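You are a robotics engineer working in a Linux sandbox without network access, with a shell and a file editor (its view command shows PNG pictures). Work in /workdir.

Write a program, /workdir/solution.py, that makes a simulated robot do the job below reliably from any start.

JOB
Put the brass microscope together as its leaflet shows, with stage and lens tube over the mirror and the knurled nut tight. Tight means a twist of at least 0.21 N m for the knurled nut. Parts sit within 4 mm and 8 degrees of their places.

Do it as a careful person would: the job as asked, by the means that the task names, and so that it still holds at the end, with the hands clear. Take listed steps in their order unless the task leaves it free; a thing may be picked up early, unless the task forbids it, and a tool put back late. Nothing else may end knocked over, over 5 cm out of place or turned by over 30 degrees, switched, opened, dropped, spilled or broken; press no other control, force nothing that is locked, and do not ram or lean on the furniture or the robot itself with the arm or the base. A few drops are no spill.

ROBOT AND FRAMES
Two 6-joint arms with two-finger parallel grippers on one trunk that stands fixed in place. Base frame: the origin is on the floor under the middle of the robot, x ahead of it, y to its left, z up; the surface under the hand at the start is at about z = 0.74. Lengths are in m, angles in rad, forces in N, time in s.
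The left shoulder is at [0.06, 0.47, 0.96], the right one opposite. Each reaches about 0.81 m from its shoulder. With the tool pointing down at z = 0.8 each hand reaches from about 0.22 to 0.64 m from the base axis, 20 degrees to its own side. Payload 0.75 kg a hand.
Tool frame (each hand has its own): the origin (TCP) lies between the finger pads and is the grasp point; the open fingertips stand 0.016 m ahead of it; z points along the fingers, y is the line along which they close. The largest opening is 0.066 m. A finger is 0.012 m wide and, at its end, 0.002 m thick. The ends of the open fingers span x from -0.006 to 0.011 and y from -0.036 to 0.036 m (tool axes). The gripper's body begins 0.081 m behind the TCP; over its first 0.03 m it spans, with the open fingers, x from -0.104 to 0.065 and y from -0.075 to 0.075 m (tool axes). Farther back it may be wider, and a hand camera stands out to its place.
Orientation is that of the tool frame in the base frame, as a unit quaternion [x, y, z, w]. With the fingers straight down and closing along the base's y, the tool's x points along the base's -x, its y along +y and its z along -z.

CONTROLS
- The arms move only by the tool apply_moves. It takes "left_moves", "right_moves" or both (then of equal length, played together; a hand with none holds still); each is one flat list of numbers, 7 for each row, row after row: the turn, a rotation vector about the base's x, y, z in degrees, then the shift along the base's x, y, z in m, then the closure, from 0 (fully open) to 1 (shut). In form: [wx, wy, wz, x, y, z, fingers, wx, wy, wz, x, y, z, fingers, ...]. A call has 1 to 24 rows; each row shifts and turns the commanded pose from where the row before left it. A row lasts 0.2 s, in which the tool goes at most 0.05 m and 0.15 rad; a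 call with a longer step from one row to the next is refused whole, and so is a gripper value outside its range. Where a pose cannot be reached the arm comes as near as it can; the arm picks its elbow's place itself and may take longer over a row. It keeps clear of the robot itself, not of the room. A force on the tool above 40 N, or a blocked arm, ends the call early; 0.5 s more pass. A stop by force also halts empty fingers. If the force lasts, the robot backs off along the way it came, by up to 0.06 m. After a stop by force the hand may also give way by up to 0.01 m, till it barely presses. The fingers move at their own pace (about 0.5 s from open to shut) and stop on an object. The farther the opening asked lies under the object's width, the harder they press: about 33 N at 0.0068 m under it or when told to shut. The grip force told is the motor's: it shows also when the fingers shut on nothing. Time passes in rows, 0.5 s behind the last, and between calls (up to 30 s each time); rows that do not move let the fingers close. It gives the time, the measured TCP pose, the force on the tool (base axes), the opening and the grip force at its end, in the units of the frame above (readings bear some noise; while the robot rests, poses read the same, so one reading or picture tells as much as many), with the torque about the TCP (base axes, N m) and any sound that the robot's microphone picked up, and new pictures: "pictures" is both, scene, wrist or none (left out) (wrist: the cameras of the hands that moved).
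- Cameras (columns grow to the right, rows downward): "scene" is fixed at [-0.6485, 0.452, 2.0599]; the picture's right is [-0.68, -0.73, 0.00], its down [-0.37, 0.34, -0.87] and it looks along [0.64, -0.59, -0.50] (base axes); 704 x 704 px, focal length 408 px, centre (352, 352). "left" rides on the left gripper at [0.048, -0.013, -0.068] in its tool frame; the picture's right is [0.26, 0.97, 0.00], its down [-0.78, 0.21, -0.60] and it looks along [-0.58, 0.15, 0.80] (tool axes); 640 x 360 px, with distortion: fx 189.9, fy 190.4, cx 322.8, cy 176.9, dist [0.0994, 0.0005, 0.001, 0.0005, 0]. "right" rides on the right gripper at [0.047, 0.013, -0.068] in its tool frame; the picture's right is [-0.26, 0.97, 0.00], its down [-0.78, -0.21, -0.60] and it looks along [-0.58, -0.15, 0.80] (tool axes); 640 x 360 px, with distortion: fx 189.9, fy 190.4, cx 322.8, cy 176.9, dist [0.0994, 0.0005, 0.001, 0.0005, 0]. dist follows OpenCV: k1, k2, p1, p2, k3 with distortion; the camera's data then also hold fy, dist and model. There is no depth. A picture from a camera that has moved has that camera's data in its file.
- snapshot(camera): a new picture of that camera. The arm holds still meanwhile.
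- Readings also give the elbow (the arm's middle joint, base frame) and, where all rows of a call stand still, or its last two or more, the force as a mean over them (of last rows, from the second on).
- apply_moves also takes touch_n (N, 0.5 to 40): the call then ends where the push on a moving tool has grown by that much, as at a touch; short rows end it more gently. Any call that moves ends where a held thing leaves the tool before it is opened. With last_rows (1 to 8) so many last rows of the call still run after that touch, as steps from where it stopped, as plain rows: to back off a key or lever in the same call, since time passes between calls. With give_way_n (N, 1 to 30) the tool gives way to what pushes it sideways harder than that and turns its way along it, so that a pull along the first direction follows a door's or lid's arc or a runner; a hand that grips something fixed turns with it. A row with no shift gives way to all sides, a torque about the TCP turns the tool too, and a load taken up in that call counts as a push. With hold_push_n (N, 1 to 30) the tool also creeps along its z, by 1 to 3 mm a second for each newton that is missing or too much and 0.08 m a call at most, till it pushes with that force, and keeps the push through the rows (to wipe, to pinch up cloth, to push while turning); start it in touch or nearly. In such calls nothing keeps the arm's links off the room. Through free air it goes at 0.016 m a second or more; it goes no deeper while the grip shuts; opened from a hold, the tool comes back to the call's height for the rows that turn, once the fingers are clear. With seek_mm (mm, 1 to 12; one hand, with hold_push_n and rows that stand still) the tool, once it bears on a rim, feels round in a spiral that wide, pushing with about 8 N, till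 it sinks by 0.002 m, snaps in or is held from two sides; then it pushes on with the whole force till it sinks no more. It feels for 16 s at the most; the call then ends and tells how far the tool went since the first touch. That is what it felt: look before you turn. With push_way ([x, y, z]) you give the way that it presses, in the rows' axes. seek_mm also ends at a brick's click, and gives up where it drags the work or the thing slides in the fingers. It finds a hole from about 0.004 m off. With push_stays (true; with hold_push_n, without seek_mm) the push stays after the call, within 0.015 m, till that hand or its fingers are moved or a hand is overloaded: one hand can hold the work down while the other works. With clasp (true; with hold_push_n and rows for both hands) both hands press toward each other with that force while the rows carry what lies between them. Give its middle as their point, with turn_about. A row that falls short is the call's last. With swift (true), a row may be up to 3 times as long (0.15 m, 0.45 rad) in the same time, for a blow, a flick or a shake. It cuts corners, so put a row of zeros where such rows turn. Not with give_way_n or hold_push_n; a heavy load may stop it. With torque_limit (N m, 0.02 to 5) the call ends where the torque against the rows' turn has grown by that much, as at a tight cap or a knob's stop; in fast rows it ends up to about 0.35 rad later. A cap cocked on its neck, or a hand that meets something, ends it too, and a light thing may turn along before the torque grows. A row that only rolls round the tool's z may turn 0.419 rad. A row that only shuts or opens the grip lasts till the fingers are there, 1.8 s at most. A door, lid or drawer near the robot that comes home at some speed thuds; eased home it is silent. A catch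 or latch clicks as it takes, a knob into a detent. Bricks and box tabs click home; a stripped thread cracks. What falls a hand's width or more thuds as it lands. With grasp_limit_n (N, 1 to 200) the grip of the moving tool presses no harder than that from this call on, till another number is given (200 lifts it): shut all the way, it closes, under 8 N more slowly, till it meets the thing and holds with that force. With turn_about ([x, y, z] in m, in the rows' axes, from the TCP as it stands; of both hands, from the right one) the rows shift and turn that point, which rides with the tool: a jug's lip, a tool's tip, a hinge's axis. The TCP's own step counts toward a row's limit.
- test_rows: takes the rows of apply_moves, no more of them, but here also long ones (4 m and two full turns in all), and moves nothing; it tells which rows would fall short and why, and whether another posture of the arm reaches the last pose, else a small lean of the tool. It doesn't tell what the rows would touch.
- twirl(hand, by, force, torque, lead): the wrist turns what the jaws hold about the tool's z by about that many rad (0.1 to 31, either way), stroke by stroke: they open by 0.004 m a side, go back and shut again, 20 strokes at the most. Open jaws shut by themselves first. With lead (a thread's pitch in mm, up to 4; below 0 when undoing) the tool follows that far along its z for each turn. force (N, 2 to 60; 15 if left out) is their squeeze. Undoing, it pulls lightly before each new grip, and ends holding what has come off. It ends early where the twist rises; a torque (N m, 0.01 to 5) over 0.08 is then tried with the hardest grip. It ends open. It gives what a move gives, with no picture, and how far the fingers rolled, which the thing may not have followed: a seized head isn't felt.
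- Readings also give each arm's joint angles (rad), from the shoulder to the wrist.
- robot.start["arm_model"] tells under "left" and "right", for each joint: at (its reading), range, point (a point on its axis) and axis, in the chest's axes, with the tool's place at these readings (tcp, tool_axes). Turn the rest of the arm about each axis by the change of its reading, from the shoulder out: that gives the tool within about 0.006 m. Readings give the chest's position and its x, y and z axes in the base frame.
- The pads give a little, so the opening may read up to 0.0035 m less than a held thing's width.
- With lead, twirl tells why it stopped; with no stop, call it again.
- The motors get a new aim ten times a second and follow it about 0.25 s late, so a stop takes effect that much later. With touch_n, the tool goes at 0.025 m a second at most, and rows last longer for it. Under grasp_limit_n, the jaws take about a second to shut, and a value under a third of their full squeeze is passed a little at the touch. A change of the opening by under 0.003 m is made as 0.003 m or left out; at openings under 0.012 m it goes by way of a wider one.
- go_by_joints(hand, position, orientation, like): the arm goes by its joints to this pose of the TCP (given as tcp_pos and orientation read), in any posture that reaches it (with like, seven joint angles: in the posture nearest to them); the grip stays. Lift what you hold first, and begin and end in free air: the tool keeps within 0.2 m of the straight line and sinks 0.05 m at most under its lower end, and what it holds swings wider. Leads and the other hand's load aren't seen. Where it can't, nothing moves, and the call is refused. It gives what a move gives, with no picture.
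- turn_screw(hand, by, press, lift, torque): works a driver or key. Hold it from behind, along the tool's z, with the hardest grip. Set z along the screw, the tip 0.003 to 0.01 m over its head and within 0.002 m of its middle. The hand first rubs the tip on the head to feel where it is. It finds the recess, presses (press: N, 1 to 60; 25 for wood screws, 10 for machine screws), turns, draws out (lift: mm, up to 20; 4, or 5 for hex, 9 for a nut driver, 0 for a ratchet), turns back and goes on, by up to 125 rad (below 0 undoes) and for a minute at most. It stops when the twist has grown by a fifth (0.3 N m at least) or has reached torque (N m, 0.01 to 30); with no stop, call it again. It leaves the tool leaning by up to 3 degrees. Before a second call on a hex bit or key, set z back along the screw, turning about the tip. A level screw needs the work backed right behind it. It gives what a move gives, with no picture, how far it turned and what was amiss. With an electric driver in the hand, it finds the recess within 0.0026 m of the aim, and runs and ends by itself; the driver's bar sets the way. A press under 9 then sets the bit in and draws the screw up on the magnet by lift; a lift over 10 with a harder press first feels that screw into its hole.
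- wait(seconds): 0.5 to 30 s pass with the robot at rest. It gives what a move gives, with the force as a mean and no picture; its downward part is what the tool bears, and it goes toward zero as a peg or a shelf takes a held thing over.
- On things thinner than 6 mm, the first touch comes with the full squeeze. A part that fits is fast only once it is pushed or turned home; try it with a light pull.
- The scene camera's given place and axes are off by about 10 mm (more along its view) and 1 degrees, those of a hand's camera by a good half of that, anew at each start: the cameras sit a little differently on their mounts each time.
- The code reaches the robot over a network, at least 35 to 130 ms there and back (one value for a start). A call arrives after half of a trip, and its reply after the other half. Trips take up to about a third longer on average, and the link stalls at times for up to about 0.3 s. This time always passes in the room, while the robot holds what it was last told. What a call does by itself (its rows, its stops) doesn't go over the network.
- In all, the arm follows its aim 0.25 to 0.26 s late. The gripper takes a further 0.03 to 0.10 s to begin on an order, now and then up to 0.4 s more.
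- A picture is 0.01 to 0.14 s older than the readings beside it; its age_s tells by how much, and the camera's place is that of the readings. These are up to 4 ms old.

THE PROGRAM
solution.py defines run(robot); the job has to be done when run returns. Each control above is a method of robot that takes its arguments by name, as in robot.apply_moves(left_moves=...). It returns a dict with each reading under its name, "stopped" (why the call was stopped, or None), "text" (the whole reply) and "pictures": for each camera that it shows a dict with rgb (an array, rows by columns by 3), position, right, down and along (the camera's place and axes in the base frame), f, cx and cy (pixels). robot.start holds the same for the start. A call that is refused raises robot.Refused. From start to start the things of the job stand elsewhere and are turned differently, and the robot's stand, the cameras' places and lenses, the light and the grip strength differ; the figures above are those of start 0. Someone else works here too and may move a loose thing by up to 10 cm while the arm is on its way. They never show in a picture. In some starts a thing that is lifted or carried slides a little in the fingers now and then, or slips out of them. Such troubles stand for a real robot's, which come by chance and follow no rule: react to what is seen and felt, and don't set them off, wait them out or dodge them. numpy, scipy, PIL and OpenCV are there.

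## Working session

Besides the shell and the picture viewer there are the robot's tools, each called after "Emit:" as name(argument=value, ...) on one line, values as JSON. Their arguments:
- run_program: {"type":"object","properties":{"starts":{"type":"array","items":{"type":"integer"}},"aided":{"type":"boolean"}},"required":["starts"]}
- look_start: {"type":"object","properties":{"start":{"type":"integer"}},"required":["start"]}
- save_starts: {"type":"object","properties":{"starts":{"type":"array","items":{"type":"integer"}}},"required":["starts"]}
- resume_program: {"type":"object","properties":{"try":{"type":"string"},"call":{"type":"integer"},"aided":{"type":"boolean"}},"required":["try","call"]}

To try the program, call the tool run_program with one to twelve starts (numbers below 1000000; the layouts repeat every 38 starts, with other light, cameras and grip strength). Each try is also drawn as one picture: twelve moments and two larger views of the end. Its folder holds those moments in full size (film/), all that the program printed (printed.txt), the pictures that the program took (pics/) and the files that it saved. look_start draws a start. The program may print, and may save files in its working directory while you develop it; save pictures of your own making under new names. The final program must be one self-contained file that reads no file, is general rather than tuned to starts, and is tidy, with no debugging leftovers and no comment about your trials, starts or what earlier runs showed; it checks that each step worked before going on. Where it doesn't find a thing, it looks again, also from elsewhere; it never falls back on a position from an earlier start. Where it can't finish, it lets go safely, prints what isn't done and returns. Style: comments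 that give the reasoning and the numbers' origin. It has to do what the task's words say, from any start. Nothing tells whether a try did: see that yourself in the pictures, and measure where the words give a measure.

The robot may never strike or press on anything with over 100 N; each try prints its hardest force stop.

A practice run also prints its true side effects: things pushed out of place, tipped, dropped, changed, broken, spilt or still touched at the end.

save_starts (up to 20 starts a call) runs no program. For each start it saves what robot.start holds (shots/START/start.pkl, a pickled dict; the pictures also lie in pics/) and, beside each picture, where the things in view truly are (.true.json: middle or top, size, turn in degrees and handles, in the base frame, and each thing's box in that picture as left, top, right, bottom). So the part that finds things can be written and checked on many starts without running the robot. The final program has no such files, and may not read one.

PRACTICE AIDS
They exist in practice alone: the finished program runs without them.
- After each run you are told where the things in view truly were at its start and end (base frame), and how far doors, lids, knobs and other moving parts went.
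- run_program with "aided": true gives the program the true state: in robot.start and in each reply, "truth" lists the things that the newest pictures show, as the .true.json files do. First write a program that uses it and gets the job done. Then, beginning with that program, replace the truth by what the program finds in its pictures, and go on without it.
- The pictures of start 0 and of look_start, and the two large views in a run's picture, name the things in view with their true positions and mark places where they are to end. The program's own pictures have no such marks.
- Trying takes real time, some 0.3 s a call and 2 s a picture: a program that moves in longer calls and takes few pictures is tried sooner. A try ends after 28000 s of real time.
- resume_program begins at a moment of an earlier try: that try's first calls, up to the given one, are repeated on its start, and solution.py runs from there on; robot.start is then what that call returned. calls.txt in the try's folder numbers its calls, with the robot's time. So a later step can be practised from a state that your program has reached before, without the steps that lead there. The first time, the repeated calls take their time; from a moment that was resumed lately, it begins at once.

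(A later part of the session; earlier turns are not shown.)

View /tmp/m.png

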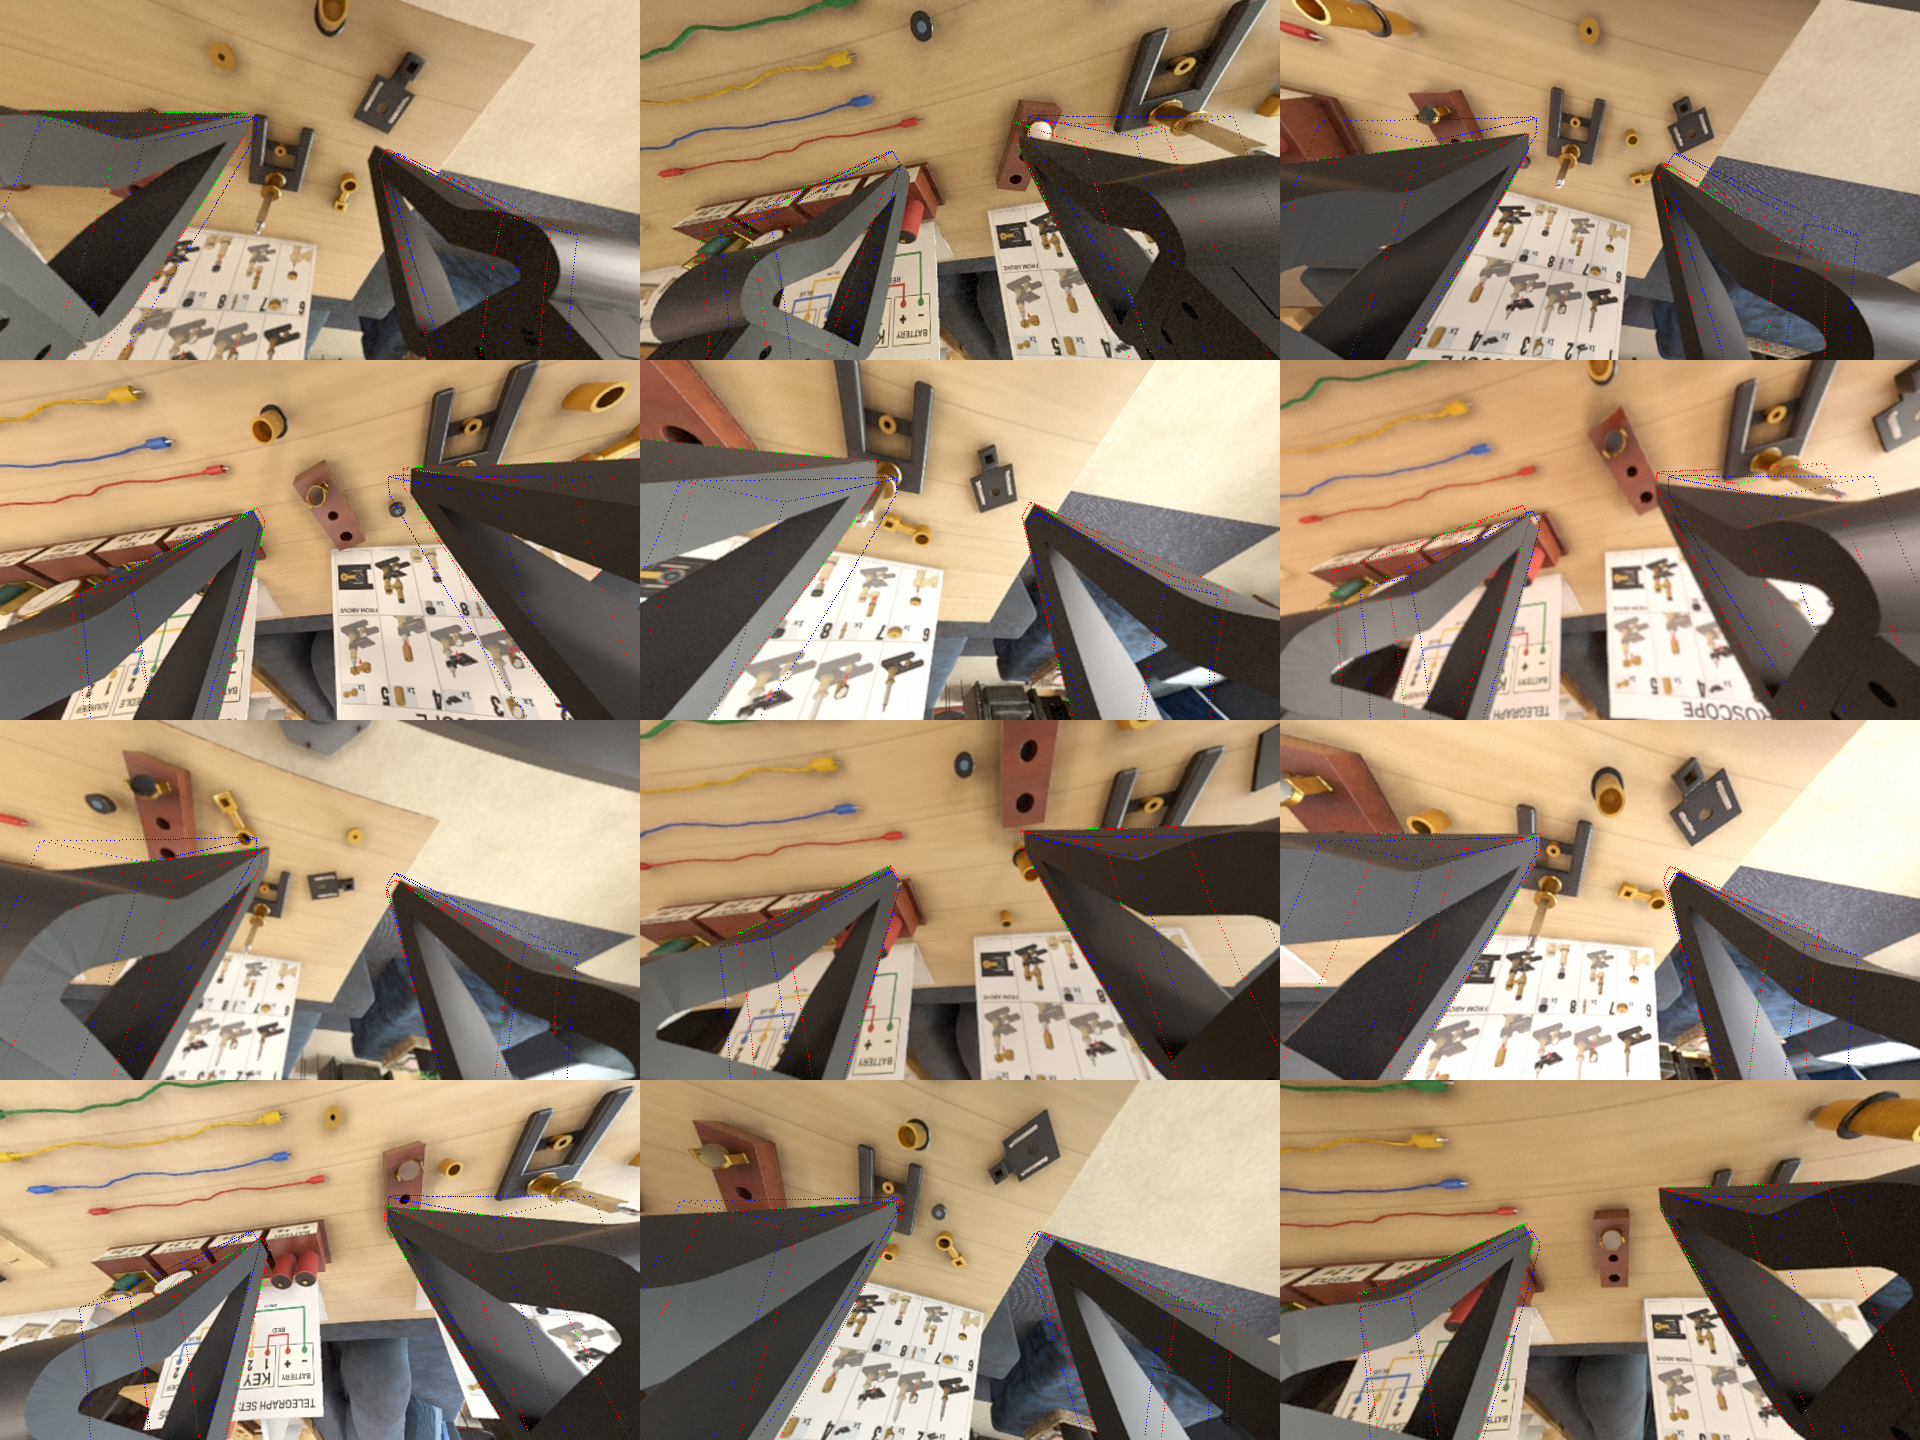

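```bash
cd /workdir; ls; ls dev src runs; wc -l dev/*.py src/*.py
```

```text
dev
pics
runs
shots
solution.py
src
start0
dev:
crops.py
e1.py
e2.py
e3.py
env.py
kin.py
layouts.py
lib0.py
lib1.py
logpics.py
models.py
mont.py

runs:
002_start1
004_start0
005_start0
006_start0
007_start2

src:
a_math.py
b_solid.py
c_view.py
   15 dev/crops.py
   21 dev/e1.py
   28 dev/e2.py
   47 dev/e3.py
    5 dev/env.py
   27 dev/kin.py
   10 dev/layouts.py
   38 dev/lib0.py
   62 dev/lib1.py
   17 dev/logpics.py
   79 dev/models.py
   15 dev/mont.py
   73 src/a_math.py
   96 src/b_solid.py
  231 src/c_view.py
  764 total
```

```bash
cd /workdir; cat src/a_math.py src/b_solid.py src/c_view.py
```

```text
import cv2
import numpy as np
from scipy import ndimage
from scipy.spatial import ConvexHull
from scipy.spatial.transform import Rotation

MM = 1e-3
DEG = np.pi / 180
UP = np.array([0.0, 0.0, 1.0])


# ------------------------------------------------------------------ poses
# A pose is a 4 x 4 matrix. A small change of a pose is six numbers in the
# pose's own frame: a rotation vector, then a shift.

def rot(x=0.0, y=0.0, z=0.0):
    return cv2.Rodrigues(np.array([x, y, z], float))[0]


def rotvec(matrix):
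    return Rotation.from_matrix(matrix[..., :3, :3]).as_rotvec()


def pose(turn=None, at=(0, 0, 0)):
    out = np.eye(4)
    if turn is not None:
        out[:3, :3] = turn
    out[:3, 3] = at
    return out


def shift(x=0.0, y=0.0, z=0.0):
    return pose(at=(x, y, z))


def inv(p):
    return pose(p[:3, :3].T, -p[:3, :3].T @ p[:3, 3])


def apply(p, points):
    return np.asarray(points) @ p[:3, :3].T + p[:3, 3]


def changed(p, change):
    return p @ pose(rot(*change[:3]), change[3:])


def change_from(a, b):
    step = inv(a) @ b
    return np.r_[rotvec(step), step[:3, 3]]


def carry_change(p):
    """The matrix that takes a change in frame a to frame b, for p = a as seen from b."""
    turn = p[:3, :3]
    return np.block([[turn, np.zeros((3, 3))], [np.cross(p[:3, 3], turn.T).T, turn]])


def spread(turn, move):
    """Covariance of a pose from standard deviations, each one number or three."""
    return np.diag(np.r_[np.broadcast_to(turn, 3), np.broadcast_to(move, 3)] ** 2)


def heading(p):
    return np.arctan2(p[1, 0], p[0, 0])


def wrap(angle):
    return (angle + np.pi) % (2 * np.pi) - np.pi


def norm(v):
    return np.linalg.norm(v, axis=-1)


# ------------------------------------------------------------------ solids
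WOOD, BRASS, BLACK, STEEL, RED, SHADE, ANY = range(7)


class Hull:
    """A convex shape: its planes, and its edges with the normals of the two faces at each."""

    def __init__(self, points):
        self.points = np.asarray(points, float)
        hull = ConvexHull(self.points)
        self.planes = hull.equations[np.unique(hull.equations.round(6), axis=0, return_index=True)[1]]
        face, side = np.nonzero(hull.neighbors > np.arange(len(hull.neighbors))[:, None])
        normals = np.stack([hull.equations[face, :3], hull.equations[hull.neighbors[face, side], :3]], 1)
        bend = (normals[:, 0] * normals[:, 1]).sum(1)
        real = bend < 1 - 1e-7
        self.ends = np.c_[hull.simplices[face, (side + 1) % 3], hull.simplices[face, (side + 2) % 3]][real]
        self.normals = normals[real]
        self.sharp = bend[real] < np.cos(35 * DEG)

    def span(self, origin, rays, margin=0.0):
        """Where each ray enters and leaves the shape, and the normals there."""
        slope = rays @ self.planes[:, :3].T
        slope[np.abs(slope) < 1e-9] = 1e-9
        t = (margin - self.planes[:, :3] @ origin - self.planes[:, 3]) / slope
        enter, leave = np.where(slope < 0, t, -np.inf), np.where(slope > 0, t, np.inf)
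        return enter.max(1), leave.min(1), self.planes[enter.argmax(1), :3], self.planes[leave.argmin(1), :3]


class Solid:
    """A convex piece of one material, with a convex hole if it has one. Points are in mm."""

    def __init__(self, stuff, points, hole=None):
        self.stuff = stuff
        self.hull = Hull(np.asarray(points) * MM)
        self.hole = None if hole is None else Hull(np.asarray(hole) * MM)
        self.middle = (self.hull.points.min(0) + self.hull.points.max(0)) / 2
        self.radius = norm(self.hull.points - self.middle).max()

    def cast(self, origin, rays):
        """For the unit rays that hit: their numbers, the distance, the normal and the material."""
        towards = self.middle - origin
        near = np.nonzero(towards @ towards - (rays @ towards) ** 2 < self.radius ** 2)[0]
        enter, leave, normal, _ = self.hull.span(origin, rays[near])
        stuff = np.full(len(near), self.stuff)
        if self.hole is not None:
            first, last, _, wall = self.hole.span(origin, rays[near], 1e-5)
            inside = (first < enter) & (last > enter)
            enter = np.where(inside, last, enter)
            normal[inside], stuff[inside] = -wall[inside], SHADE
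        hit = (enter < leave) & (enter > 0)
        return near[hit], enter[hit], normal[hit], stuff[hit]


def box(x, y, z, fillet=0.0):
    if not fillet:
        return np.array([(a, b, c) for a in x for b in y for c in z], float)
    core = box(*[(low + fillet, high - fillet) for low, high in (x, y, z)])
    steps = np.linspace(0, np.pi / 2, 4)
    ball = np.array([(np.cos(a) * np.cos(b), np.sin(a) * np.cos(b), np.sin(b)) for a in steps for b in steps])
    outward = np.sign(core - core.mean(0))
    return (core[:, None] + fillet * outward[:, None] * ball).reshape(-1, 3)


def lathe(*profile, x=0.0):
    """A round shape about an upright axis at x, from (diameter, height) pairs."""
    angle = np.arange(24) * np.pi / 12
    # 0.503: a polygon of 24 sides with the circle's mean radius.
    return np.vstack([np.c_[x + 0.503 * d * np.cos(angle), 0.503 * d * np.sin(angle), np.full(24, z)]
                      for d, z in profile])


def drum(diameter, low, high, x=0.0):
    return lathe((diameter, low), (diameter, high), x=x)


def square(side, low, high):
    return box((-side / 2, side / 2), (-side / 2, side / 2), (low, high))


def cast(things, rays):
    """What the camera's rays meet first among things, a list of (solids, pose in the camera)."""
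    depth = np.full(len(rays), np.inf)
    normal = np.zeros((len(rays), 3))
    stuff = np.full(len(rays), WOOD)
    owner = np.full(len(rays), -1)
    for number, (solids, place) in enumerate(things):
        origin, local = inv(place)[:3, 3], rays @ place[:3, :3]
        for solid in solids:
            which, far, facing, material = solid.cast(origin, local)
            first = far < depth[which]
            which = which[first]
            depth[which], stuff[which], owner[which] = far[first], material[first], number
            normal[which] = facing[first] @ place[:3, :3].T
    return depth, normal, stuff, owner


# ------------------------------------------------------------------ pictures
# How each material looks, with the colours divided by the table's: mean and
# spread of the brightness, then of the yellowness (red minus blue).
LOOKS = np.array([
    (0.95, 0.25, 0.00, 0.08),   # WOOD
    (0.65, 0.30, 0.42, 0.18),   # BRASS
    (0.28, 0.25, -0.12, 0.15),  # BLACK
    (0.80, 0.50, -0.12, 0.25),  # STEEL
    (0.42, 0.15, 0.08, 0.10),   # RED
    (0.20, 0.20, 0.10, 0.18),   # SHADE: the inside of a hole
    (0.70, 0.60, 0.00, 0.35),   # ANY
])


class View:
    """One picture of a hand camera, with its lens model."""

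    def __init__(self, picture):
        self.rgb = picture["rgb"]
        self.focal = np.array([picture["f"], picture.get("fy", picture["f"])])
        self.centre = np.array([picture["cx"], picture["cy"]]) - 0.5
        self.dist = np.asarray(picture.get("dist", np.zeros(5)), float)
        self.size = np.array(self.rgb.shape[1::-1])
        self.hidden = np.zeros(self.rgb.shape[:2], np.uint8)
        self.set_wood(self.wood_colour())

    def wood_colour(self):
        """The table is the commonest light orange colour in the picture."""
        rgb = self.rgb[::4, ::4].reshape(-1, 3).astype(np.float32) + 1
        warmth = np.log(rgb[:, 0] / rgb[:, 2])
        wood = (warmth > 0.3) & (warmth < 0.95) & (rgb[:, 1] > 70) & (rgb[:, 1] > 0.68 * rgb[:, 0])
        return np.median(rgb[wood], 0) if wood.sum() > 200 else np.array([190.0, 150.0, 105.0])

    def set_wood(self, colour):
        red, green, blue = cv2.split(self.rgb.astype(np.float32) / np.float32(colour))
        self.looks = cv2.merge([(red + green + blue) / 3, red - blue, red - green])

    def project(self, points):
        k1, k2, p1, p2, k3 = self.dist
        x, y = (points[..., i] / np.maximum(points[..., 2], 1e-3) for i in (0, 1))
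        r2 = np.minimum(x * x + y * y, 9.0)
        grow = 1 + r2 * (k1 + r2 * (k2 + r2 * k3))
        bent = np.stack([x * grow + 2 * p1 * x * y + p2 * (r2 + 2 * x * x),
                         y * grow + 2 * p2 * x * y + p1 * (r2 + 2 * y * y)], -1)
        return bent * self.focal + self.centre

    def rays(self, pixels):
        flat = (np.asarray(pixels, float) - self.centre) / self.focal
        guess = np.c_[flat / np.sqrt(1 + self.dist[0] * (flat ** 2).sum(1, keepdims=True)), np.ones(len(flat))]
        for _ in range(5):
            slope = 1 + 2.5 * self.dist[0] * (guess[:, :2] ** 2).sum(1, keepdims=True)
            guess[:, :2] += (pixels - self.project(guess)) / self.focal / slope
        return guess / norm(guess)[:, None]

    def inside(self, pixels, margin=2):
        return ((pixels > margin) & (pixels < self.size - 1 - margin)).all(-1)

    def free(self, pixels):
        """Whether these pixels lie in the picture and clear of the fingers."""
        spot = np.clip(np.rint(pixels), 0, self.size - 1).astype(int)
        return self.inside(pixels) & (self.hidden[spot[..., 1], spot[..., 0]] == 0)

    def sample(self, pixels):
        pixels = np.ascontiguousarray(pixels, np.float32)
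        return cv2.remap(self.looks, pixels, None, cv2.INTER_CUBIC, borderMode=cv2.BORDER_REPLICATE)

    def cover(self, solids, place):
        """The mask of the pixels that these solids cover."""
        mask = np.zeros_like(self.hidden)
        for solid in solids:
            ends = apply(place, solid.hull.points)[solid.hull.ends]
            along = np.linspace(0, 1, 6)[:, None, None]
            points = (ends[:, 0] * along + ends[:, 1] * (1 - along)).reshape(-1, 3)
            points = points[points[:, 2] > 2 * MM]
            if len(points) > 2:
                # Straight lines bend in the picture, so take the outline before the lens.
                ring = cv2.convexHull(np.float32(points[:, :2] / points[:, 2:]))[:, 0]
                ring = np.linspace(ring, np.roll(ring, -1, 0), 16, axis=1).reshape(-1, 2)
                outline = self.project(np.c_[np.clip(ring, -20, 20), np.ones(len(ring))])
                cv2.fillPoly(mask, [np.rint(outline).astype(np.int32)], 1)
        return mask


class Outline:
    """Points on those edges of a model that should show in a view, about `spacing` pixels apart."""

    def __init__(self, view, solids, place, others=(), spacing=2.0, behind=WOOD):
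        eye = inv(place)[:3, 3]
        starts, ends, tags = [], [], []
        for number, solid in enumerate(solids):
            for is_hole, hull in enumerate((solid.hull, solid.hole)):
                if hull is not None:
                    a, b = hull.points[hull.ends[:, 0]], hull.points[hull.ends[:, 1]]
                    front = np.einsum("ijk,ik->ij", hull.normals, eye - a) > 0
                    shows = hull.sharp if is_hole else (front[:, 0] != front[:, 1]) | (front.all(1) & hull.sharp)
                    starts.append(a[shows])
                    ends.append(b[shows])
                    tags.append(np.c_[np.full((shows.sum(), 2), (number, is_hole)), hull.ends[shows]])
        starts, ends = np.vstack(starts), np.vstack(ends)
        # Fine steps along every edge first, then thinned to an even spacing in the picture.
        count = np.ceil(norm(ends - starts) / (0.6 * MM)).astype(int)
        edge = np.repeat(np.arange(len(count)), count)
        part = (np.arange(len(edge)) - (np.cumsum(count) - count)[edge] + 0.5) / count[edge]
        step = (ends - starts)[edge] / count[edge, None]
        points = starts[edge] + (ends - starts)[edge] * part[:, None]
        seen = apply(place, points)
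        pixels = view.project(seen)
        tangent = view.project(apply(place, points + step)) - pixels
        shown = (seen[:, 2] > 10 * MM) & view.inside(pixels) & (norm(tangent) > 1e-3)
        keep = np.nonzero(np.diff(np.cumsum(norm(tangent) * shown) // spacing, prepend=0) > 0)[0]
        self.whole = len(keep)
        keep = keep[view.free(pixels[keep])]
        pixels, tangent = pixels[keep], tangent[keep] / norm(tangent[keep])[:, None]
        across = np.c_[-tangent[:, 1], tangent[:, 0]]
        # One ray at the edge tells whether it is in sight, one to each side what meets there.
        rays = view.rays(np.vstack([pixels, pixels - across, pixels + across]))
        depth, normal, stuff, owner = (a.reshape(3, len(keep), *a.shape[1:])
                                       for a in cast([(solids, place), *others], rays))
        stuff[owner < 0] = behind
        far = norm(seen[keep])
        clear = (depth[0] > far - 0.7 * MM) & ~((owner[1:] > 0) & (depth[1:] < far - 2 * MM)).any(0)
        with np.errstate(invalid="ignore"):
            jump = np.abs(depth[1] - depth[2]) > 4 * MM + 0.03 * far
        crease = ((normal[1] * normal[2]).sum(1) < 0.8) | jump
        differs = stuff[1] != stuff[2]
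        good = clear & (differs | crease) & (owner[1:] == 0).any(0)
        self.points, self.pixels, self.across = points[keep][good], pixels[good], across[good]
        self.stuff = stuff[1:, good]
        # An edge within one material often doesn't show at all.
        self.weight = np.where(differs[good], 1.0, 0.4)
        self.tags, self.part = np.vstack(tags)[edge[keep][good]], part[keep][good]

    def __len__(self):
        return len(self.points)

    def slopes(self, view, place):
        """How far each point moves across its edge (pixels) for a change of the pose."""
        moves = np.concatenate([np.cross(np.eye(3)[:, None], self.points), np.tile(np.eye(3)[:, None], (1, len(self), 1))])
        moved = view.project(apply(place, self.points + 1e-5 * moves)) - self.pixels
        return (moved * self.across).sum(-1).T / 1e-5

    def find_edges(self, view, reach, most=5):
        """The best edges in the picture across each point: their offsets, and 0..1 for how well they match."""
        offsets = np.arange(-reach - 3, reach + 3.1, 0.5)
        line = self.pixels[:, None] + offsets[:, None] * self.across[:, None]
        along = self.across[:, None, ::-1] * (1, -1)
        looks = sum(view.sample(line + side * along) for side in (-0.8, 0, 0.8))[..., :2] / 3
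        slope = ndimage.gaussian_filter1d(looks, 1.2, axis=1, order=1) * 2
        strength = np.hypot(slope[..., 0], 1.5 * slope[..., 1])
        a, b = LOOKS[self.stuff[0], None], LOOKS[self.stuff[1], None]
        rise = np.roll(looks, -4, 1) - np.roll(looks, 4, 1)
        # Blur leaves about 0.8 of the full step within two pixels to each side.
        odd = ((rise - 0.8 * (b - a)[..., ::2]) ** 2 / (a[..., 1::2] ** 2 + b[..., 1::2] ** 2)).sum(-1)
        before, after = np.roll(strength, 1, 1), np.roll(strength, -1, 1)
        peak = (strength > before) & (strength >= after) & (np.abs(offsets) <= reach) & view.free(line)
        match = peak * strength ** 2 / (strength ** 2 + 0.06 ** 2) * np.exp(-0.4 * odd)
        exact = offsets + 0.25 * (after - before) / np.maximum(2 * strength - before - after, 1e-9)
        best = np.argsort(-match, 1)[:, :most]
        match = np.take_along_axis(match, best, 1)
        return np.where(match > 0, np.take_along_axis(exact, best, 1), 0), match


class Fit:
    """A model's pose in a camera from the edges in the picture, searched round a guess.

    `information` is what the picture alone tells about the pose, `score` the
    share of the outline that lies on matching edges."""
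    STRAY = 0.06  # the weight of "this edge isn't there"

    def __init__(self, view, solids, guess, covariance, others=(), behind=WOOD, rounds=3):
        self.place, self.score, self.count = guess, 0.0, 0
        self.information = np.zeros((6, 6))
        prior = np.linalg.inv(covariance)
        for number in range(rounds):
            outline = Outline(view, solids, self.place, others, behind=behind)
            if len(outline) < 12:
                self.score = 0.0
                return
            slopes = outline.slopes(view, self.place)
            doubt = np.sqrt(np.einsum("ij,jk,ik->i", slopes, covariance, slopes))
            reach = int(np.clip(2.5 * np.percentile(doubt, 80) + 2, 4, 30 if number == 0 else 8 // number))
            self.offsets, self.match = outline.find_edges(view, reach)
            self.slopes, self.outline = slopes, outline
            # Errors of the model repeat along an edge: at most about 60 points count as independent.
            self.share = outline.weight / max(2.0, outline.weight.sum() / 60)
            pull = change_from(self.place, guess)
            starts = self.search(covariance, reach) if number == 0 else [np.zeros(6)]
            widths = (2.0, 1.4, 1.0, 0.7) if number == 0 else (1.0, 0.7, 0.5, 0.5)
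            step = max((self.climb(start, widths, prior, pull) for start in starts), key=lambda c: c[0])[1]
            self.place = changed(self.place, step)
        self.miss = self.offsets - (slopes @ step)[:, None]
        belief = self.belief(self.miss, 0.5).sum(1)
        self.information = (slopes.T * (belief * self.share)) @ slopes / 0.5 ** 2
        self.hits = (np.minimum(2 * self.match, 1) * np.exp(-0.5 * (self.miss / 0.9) ** 2)).max(1)
        self.score = np.average(self.hits, weights=outline.weight ** 2)
        self.count = len(outline)

    def belief(self, miss, width):
        near = self.match * np.exp(-0.5 * (miss / width) ** 2)
        return near / (near.sum(1, keepdims=True) + self.STRAY)

    def search(self, covariance, reach):
        """Try many poses from the guess's spread, and return a few good ones that differ."""
        grid = np.arange(-reach - 1, reach + 1.1, 0.5)
        width = max(1.2, reach / 10)
        near = (self.match[..., None] * np.exp(-0.5 * ((self.offsets[..., None] - grid) / width) ** 2)).sum(1)
        gain = np.log1p(near / self.STRAY) * self.share[:, None]
        gain[:, [0, -1]] = 0
        draws = np.random.default_rng(0).normal(size=(2000, 6)) * 1.2
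        steps = draws @ np.linalg.cholesky(covariance).T
        moves = steps @ self.slopes.T
        cells = np.clip(np.rint((moves - grid[0]) * 2), 0, len(grid) - 1).astype(int)
        value = gain[np.arange(len(gain)), cells].sum(1) - 0.5 * (draws ** 2).sum(1)
        starts = [np.zeros(6)]
        for _ in range(4):
            best = value.argmax()
            starts.append(steps[best])
            value[np.abs(moves - moves[best]).mean(1) < width] = -np.inf
        return starts

    def climb(self, step, widths, prior, pull):
        for width in np.repeat(widths, 2):
            belief = self.belief(self.offsets - (self.slopes @ step)[:, None], width)
            weighted = self.slopes.T * self.share / width ** 2
            step = np.linalg.solve((weighted * belief.sum(1)) @ self.slopes + prior,
                                   weighted @ (belief * self.offsets).sum(1) + prior @ pull)
        miss = self.offsets - (self.slopes @ step)[:, None]
        near = (self.match * np.exp(-0.5 * (miss / widths[-1]) ** 2)).sum(1)
        return self.share @ np.log1p(near / self.STRAY) - 0.5 * (step - pull) @ prior @ (step - pull), step
```

```bash
cd /workdir; cat dev/kin.py dev/lib1.py dev/models.py dev/env.py
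```

```text
import numpy as np
from scipy.spatial.transform import Rotation as Rot
def rx(a): c,s=np.cos(a),np.sin(a); return np.array([[1,0,0],[0,c,-s],[0,s,c]])
def ry(a): c,s=np.cos(a),np.sin(a); return np.array([[c,0,s],[0,1,0],[-s,0,c]])
def rz(a): c,s=np.cos(a),np.sin(a); return np.array([[c,-s,0],[s,c,0],[0,0,1]])
SIDE={'left':-1,'right':1}
UP,FORE,HAND=np.array([0.06,0,0.3]),0.3,0.19975
def shoulder(h): return np.array([0.06,-0.47*SIDE[h],0.96])
def fk(h,q):
    s=SIDE[h]
    A=rz(s*q[0])@ry(q[1]); B=A@ry(q[2]-np.pi/2)
    w=shoulder(h)+A@UP+B[:,0]*FORE
    R=B@rx(s*q[3])@ry(q[4])@rx(s*q[5])@ry(np.pi/2)
    return w+HAND*R[:,2],R
LIM=np.array([[-3.054,3.054],[-1.815,1.2217],[0.035,3.1067],[-3.054,3.054],[-1.8326,2.199],[-3.054,3.054]])
def ik(h,p,R):
    s=SIDE[h]; w=p-HAND*R[:,2]-shoulder(h)
    az=np.arctan2(w[1],w[0]); r=np.hypot(w[0],w[1]); d=np.linalg.norm(w); L=np.linalg.norm(UP); off=np.arctan2(UP[0],UP[2])
    c=(d*d-L*L-FORE*FORE)/(2*L*FORE)
    if abs(c)>1: return None
    bend=np.arccos(c)
    q1=np.arctan2(r,w[2])-np.arctan2(FORE*np.sin(bend),L+FORE*np.cos(bend))-off
    q2=bend+off
    M=(rz(az)@ry(q1+q2-np.pi/2)).T@R@ry(-np.pi/2)
    q4=np.arccos(np.clip(M[0,0],-1,1)); q3=np.arctan2(M[1,0],-M[2,0]); q5=np.arctan2(M[0,1],M[0,2])
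    return np.array([s*az,q1,q2,s*q3,q4,s*q5])
def q6(r,h): return np.delete(np.array(r[h+'_joint angles']),2)
import pickle, time
def ori(tilt=0,yaw=0,roll=0):
    return rz(np.radians(yaw))@ry(np.radians(180-tilt))@rz(np.radians(-roll))
def rv(R): return Rot.from_matrix(R).as_rotvec()
def ex(w): return Rot.from_rotvec(w).as_matrix()
def okq(q): return q is not None and np.all(q>LIM[:,0]+0.05) and np.all(q<LIM[:,1]-0.05) and q[4]>0.3 and q[2]>0.45
def truth(r): return {t['name']:t for t in r['truth']}
class Dev:
    def __init__(s,robot):
        s.robot=robot; s.r=dict(robot.start); s.log=[]; s.g={'left':0.,'right':0.}; s.tag=''
        s.cmd={h:s.pose(h) for h in ('left','right')}
        s.keep('start',{},robot.start); s.T=truth(robot.start) if 'truth' in robot.start else {}
    def keep(s,name,kw,r):
        s.r.update(r); s.log.append((name,kw,r,s.tag))
        if 'truth' in r and hasattr(s,'T'): s.T.update(truth(r))
    def call(s,name,**kw):
        r=getattr(s.robot,name)(**kw); s.keep(name,kw,r); return r
    def save(s): pickle.dump(s.log,open('log.pkl','wb'))
    def snap(s,c,tag=None):
        if tag: s.tag=tag
        return s.call('snapshot',camera=c)
    def pose(s,h): return np.array(s.r[h+'_tcp_pos']), Rot.from_quat(s.r[h+'_orientation']).as_matrix()
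    def follow(s,h,poses,g=None,pic='none',still=0,say=True,**kw):
        if g is not None: s.g[h]=g
        rows=[]; p0,R0=s.cmd[h]
        for p,R in poses:
            rows.append([float(x) for x in [*np.degrees(rv(R@R0.T)),*(p-p0),s.g[h]]]); p0,R0=p,R
        rows+=[[0]*6+[s.g[h]]]*still
        s.cmd[h]=(p0,R0)
        while rows:
            part,rows=rows[:24],rows[24:]
            r=s.call('apply_moves',**{h+'_moves':sum(part,[])},pictures=pic if not rows else 'none',**kw)
            short=[k+': '+str(r[k]) for k in r if 'reach' in k]
            if r['stopped'] or short:
                s.cmd[h]=s.pose(h); print('STOP',r['stopped'],short); break
        p1,R1=s.pose(h)
        if say: print(h[0],s.tag,np.round(p0,3),'err',np.round((p1-p0)*1000,1),np.round(np.degrees(rv(R1@R0.T)),1),'F',r[h+'_ft_force'],'gap',r[h+'_finger_gap'],r[h+'_gripper_force'])
        return r
    def line(s,h,p,R=None,step=0.04,**kw):
        p0,R0=s.cmd[h]; p=np.array(p,float); R=R0 if R is None else R
        w=rv(R@R0.T); n=int(max(1,np.ceil(np.linalg.norm(p-p0)/step),np.ceil(np.linalg.norm(w)/0.13)))
        return s.follow(h,[(p0+(p-p0)*k/n,ex(w*k/n)@R0) for k in range(1,n+1)],**kw)
    def joint(s,h,p,R,**kw):
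        q0=ik(h,*s.cmd[h]); q1=ik(h,np.array(p,float),R)
        P=[fk(h,q0+(q1-q0)*t) for t in np.linspace(0,1,200)]
        out=[]; last=P[0]
        for a,b in zip(P[1:],P[2:]+[None]):
            if b is None or np.linalg.norm(b[0]-last[0])>0.042 or np.linalg.norm(rv(b[1]@last[1].T))>0.14: out.append(a); last=a
        return s.follow(h,out,**kw)
    def over(s,h,p,R,zs=0.95,**kw):
        p=np.array(p,float); up=np.array([p[0],p[1],max(p[2],zs)])
        if not all(okq(ik(h,p+(up-p)*t,R)) for t in np.linspace(0,1,6)): print('skip',s.tag); return None
        p0=s.cmd[h][0]
        if p0[2]<zs-0.005: s.line(h,[p0[0],p0[1],zs],say=False)
        s.joint(h,up,R,say=False)
        return s.line(h,p,R,**kw)
    def settle(s,h,p,n=2):
        for k in range(n):
            e=np.array(p)-s.pose(h)[0]
            if np.linalg.norm(e)<0.0015: break
            s.line(h,s.cmd[h][0]+e,still=1)
    def grip(s,h,g,**kw): return s.follow(h,[s.cmd[h]],g=g,**kw)
# parametrised models for measuring
P0=dict(
 finger=dict(xf=11,xb=3,zt=16,t=2.2,kx=26,ky=14,kin=3,kz=-38,bx=-18,bin=5,by=20,bz=-68,cx=27,cz=-60,cr=11,cin=4.5,cout=22),
 foot=dict(back=-25,front=110,w=50,h=16,heel=20,pw=30,fil=3,bx=60,bw=8,bh=6,sd=16,sh=24,si=7.5,fd=32,fh=20,pd=22,cd=32,c0=56,c1=60,ps=12,p1=134,p2=136.5,td=8,t1=147.5,t2=148.5),
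 stage=dict(hs=26,hh=18,hi=13,nw=10,nh=6,x0=28,x1=92,w=35,ph=5,hd=14,hx=60,cy=23,cw=3,c0=36,c1=78,ch=6.5),
 column=dict(d=25,h=34,i=17.5),
 arm=dict(hs=26,hh=18,hi=13,bw=6.5,b0=3,b1=15,rx=60,rd=34,ri=25,rh=24),
 nut=dict(d=29.5,h=15,i=8.3),
 tube=dict(d=24,i=18.5,h=111,cd=34,c0=56,c1=60,n0=14,n1=19,nd=17,od=12),
 eyepiece=dict(d=27,h=33,c0=18,bd=17.5,ld=11),
 mirror=dict(pd=6.5,b0=13,b1=16.5,w=19.5,t=3,s=5,sh=39,cz=34,dd=32,dt=3,tilt=30,gd=28.5),
 block=dict(l=85,w=30,h=34,x1=56,d1=8,x2=5,d2=19,x3=-48,d3=25),
)
def finger(p):
    g=type('G',(),p)
    blade=[(g.xf,0,g.zt),(g.xb,0,g.zt),(g.xf,g.t,g.zt),(g.xb,g.t,g.zt),(g.kx,g.kin,g.kz),(g.kx,g.ky,g.kz),(g.bx,g.bin,g.bz),(g.bx,g.by,g.bz)]
    return [np.array(blade,float)]
def fingers(p,gap):
    return [Solid(BLACK,(b+[0,gap*500,0])*[1,s,1]) for s in (1,-1) for b in finger(p)]
def build(name,p):
    g=type('G',(),p)
    if name=='foot':
        return [Solid(BLACK,box((g.back,g.heel),(-g.w,g.w),(0,g.h),g.fil)),
          Solid(BLACK,box((g.heel-10,g.front),(g.pw,g.w),(0,g.h),g.fil)),
          Solid(BLACK,box((g.heel-10,g.front),(-g.w,-g.pw),(0,g.h),g.fil)),
          Solid(BLACK,box((g.bx-g.bw,g.bx+g.bw),(-g.pw-3,g.pw+3),(0,g.bh))),
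          Solid(BRASS,drum(g.sd,g.bh,g.sh,g.bx),drum(g.si,g.bh+1,g.sh,g.bx)),
          Solid(BRASS,drum(g.fd,g.h,g.fh)),Solid(BRASS,drum(g.pd,g.fh,g.c0)),Solid(BRASS,drum(g.cd,g.c0,g.c1)),
          Solid(STEEL,np.vstack([square(g.ps,g.c1,g.p1),square(g.td,g.p1+0.5,g.p2)])),
          Solid(STEEL,lathe((g.td,g.p2),(g.td,g.t1),(g.td-2*(g.t2-g.t1),g.t2)))]
    if name=='stage':
        return [Solid(BLACK,square(g.hs,0,g.hh),square(g.hi,0,g.hh)),
          Solid(BLACK,box((g.hs/2,g.x0),(-g.nw,g.nw),(0,g.nh))),
          Solid(BLACK,box((g.x0,g.x1),(-g.w,g.w),(0,g.ph)),drum(g.hd,0,g.ph,g.hx))]+[
          Solid(STEEL,box((g.c0,g.c1),(s*g.cy-g.cw,s*g.cy+g.cw),(g.ph,g.ch))) for s in (1,-1)]
    if name in('column','nut'): return [Solid(BRASS,drum(g.d,0,g.h),drum(g.i,0,g.h))]
    if name=='arm':
        return [Solid(BRASS,square(g.hs,0,g.hh),square(g.hi,0,g.hh)),
          Solid(BRASS,box((g.hs/2,g.rx-g.rd/2+1.5),(-g.bw,g.bw),(g.b0,g.b1))),
          Solid(BRASS,drum(g.rd,0,g.rh,g.rx),drum(g.ri,0,g.rh,g.rx))]
    if name=='tube':
        return [Solid(STEEL,drum(g.od,0,g.n0)),Solid(BRASS,lathe((g.nd,g.n0),(g.d,g.n1),(g.d,g.c0))),
          Solid(BLACK,drum(g.cd,g.c0,g.c1)),Solid(BRASS,drum(g.d,g.c1,g.h),drum(g.i,g.h-30,g.h))]
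    if name=='eyepiece':
        return [Solid(STEEL,drum(g.bd,0,g.c0)),Solid(BLACK,drum(g.d,g.c0,g.h)),Solid(STEEL,drum(g.ld,g.h-1,g.h+0.1))]
    if name=='mirror':
        tilt=lambda a:a@rot(y=g.tilt*DEG).T+[0,0,g.cz]
        return [Solid(BRASS,drum(g.pd,0,g.b0)),Solid(BRASS,box((-g.s,g.s),(-g.w,g.w),(g.b0,g.b1)))]+[
          Solid(BRASS,box((-g.s,g.s),(s*g.w,s*(g.w-g.t)),(g.b1,g.sh))) for s in (1,-1)]+[
          Solid(BRASS,tilt(drum(g.dd,-g.dt/2,g.dt/2))),Solid(ANY,tilt(drum(g.gd,0,g.dt/2+0.2)))]
    if name=='block':
        m=[(g.x1+g.x2)/2,(g.x2+g.x3)/2]
        return [Solid(RED,box((-g.l,g.l),(-g.w,g.w),(0,g.h)))]+[Solid(SHADE,drum(d,g.h-1,g.h+0.1,x)) for x,d in((g.x1,g.d1),(g.x2,g.d2),(g.x3,g.d3))]
TN={'foot':'microscope foot','stage':'microscope stage','column':'brass column','arm':'microscope arm','nut':'knurled nut','tube':'lens tube','eyepiece':'black eyepiece','mirror':'swivel mirror','block':'optics block'}
def true_pose(name,t,P=P0):
    off={'foot':(P['foot']['back']+P['foot']['front'])/2,'stage':39.5,'arm':32}.get(name,0)*MM
    R=rot(z=(t['yaw']-90)*DEG); c=np.array(t['centre']); c[2]=0.74 if name!='mirror' and abs(t['foot_top_z'][0]-0.74)<0.0015 else t['foot_top_z'][0]
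    return pose(R,c)@shift(-off)
def cam_pose(p): return pose(Rotation.from_matrix(np.c_[p['right'],p['down'],p['along']]).as_matrix(),p['position'])
MOUNT={'left':pose(Rotation.from_matrix(np.c_[[0.26,0.97,0],[-0.78,0.21,-0.60],[-0.58,0.15,0.80]]).as_matrix(),[0.0475,-0.0127,-0.0668]),
       'right':pose(Rotation.from_matrix(np.c_[[-0.26,0.97,0],[-0.78,-0.21,-0.60],[-0.58,-0.15,0.80]]).as_matrix(),[0.0475,0.0125,-0.0685])}
def draw(view,items,scale=2,crop=None,gamma=0.7,title=''):
    """items: list of (outline or pixels, colour)"""
    im=(255*(view.rgb[...,::-1]/255.)**gamma).astype(np.uint8); o=np.zeros(2)
    if crop is not None:
        x,y,h=[int(a) for a in crop]; im=cv2.copyMakeBorder(im,400,400,400,400,0)[400+y-h:400+y+h,400+x-h:400+x+h]; o=np.array([x-h,y-h])
    im=cv2.resize(im,None,fx=scale,fy=scale,interpolation=cv2.INTER_CUBIC)
    for ol,col in items:
        px=ol.pixels if hasattr(ol,'pixels') else ol
        for k,q in enumerate(px):
            c=col if isinstance(col,tuple) else ((0,255,0) if col[k]>0.5 else (0,0,255))
            a=np.rint((q-o+0.5)*scale-0.5).astype(int); cv2.rectangle(im,tuple(map(int,a)),tuple(map(int,a+(scale>=3))),c,-1)
    cv2.putText(im,title,(3,14),0,0.5,(255,255,0),1)
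    return im
def tile(ims,cols,out):
    h=max(i.shape[0] for i in ims); w=max(i.shape[1] for i in ims); rows=(len(ims)+cols-1)//cols
    M=np.zeros((rows*h,cols*w,3),np.uint8)
    for k,i in enumerate(ims): M[k//cols*h:k//cols*h+i.shape[0],k%cols*w:k%cols*w+i.shape[1]]=i
    cv2.imwrite(out,M)
import glob,pickle,json,sys,time,copy
for _f in ('src/a_math.py','src/b_solid.py','src/c_view.py','dev/models.py'): exec(compile(open('/workdir/'+_f).read(),_f,'exec'))
np.set_printoptions(precision=2,suppress=True,linewidth=200)
def load(run): return pickle.load(open(glob.glob(f'/workdir/runs/{run}*/log.pkl')[0],'rb'))
def shot(s): return pickle.load(open(f'/workdir/shots/{s}/start.pkl','rb'))
```

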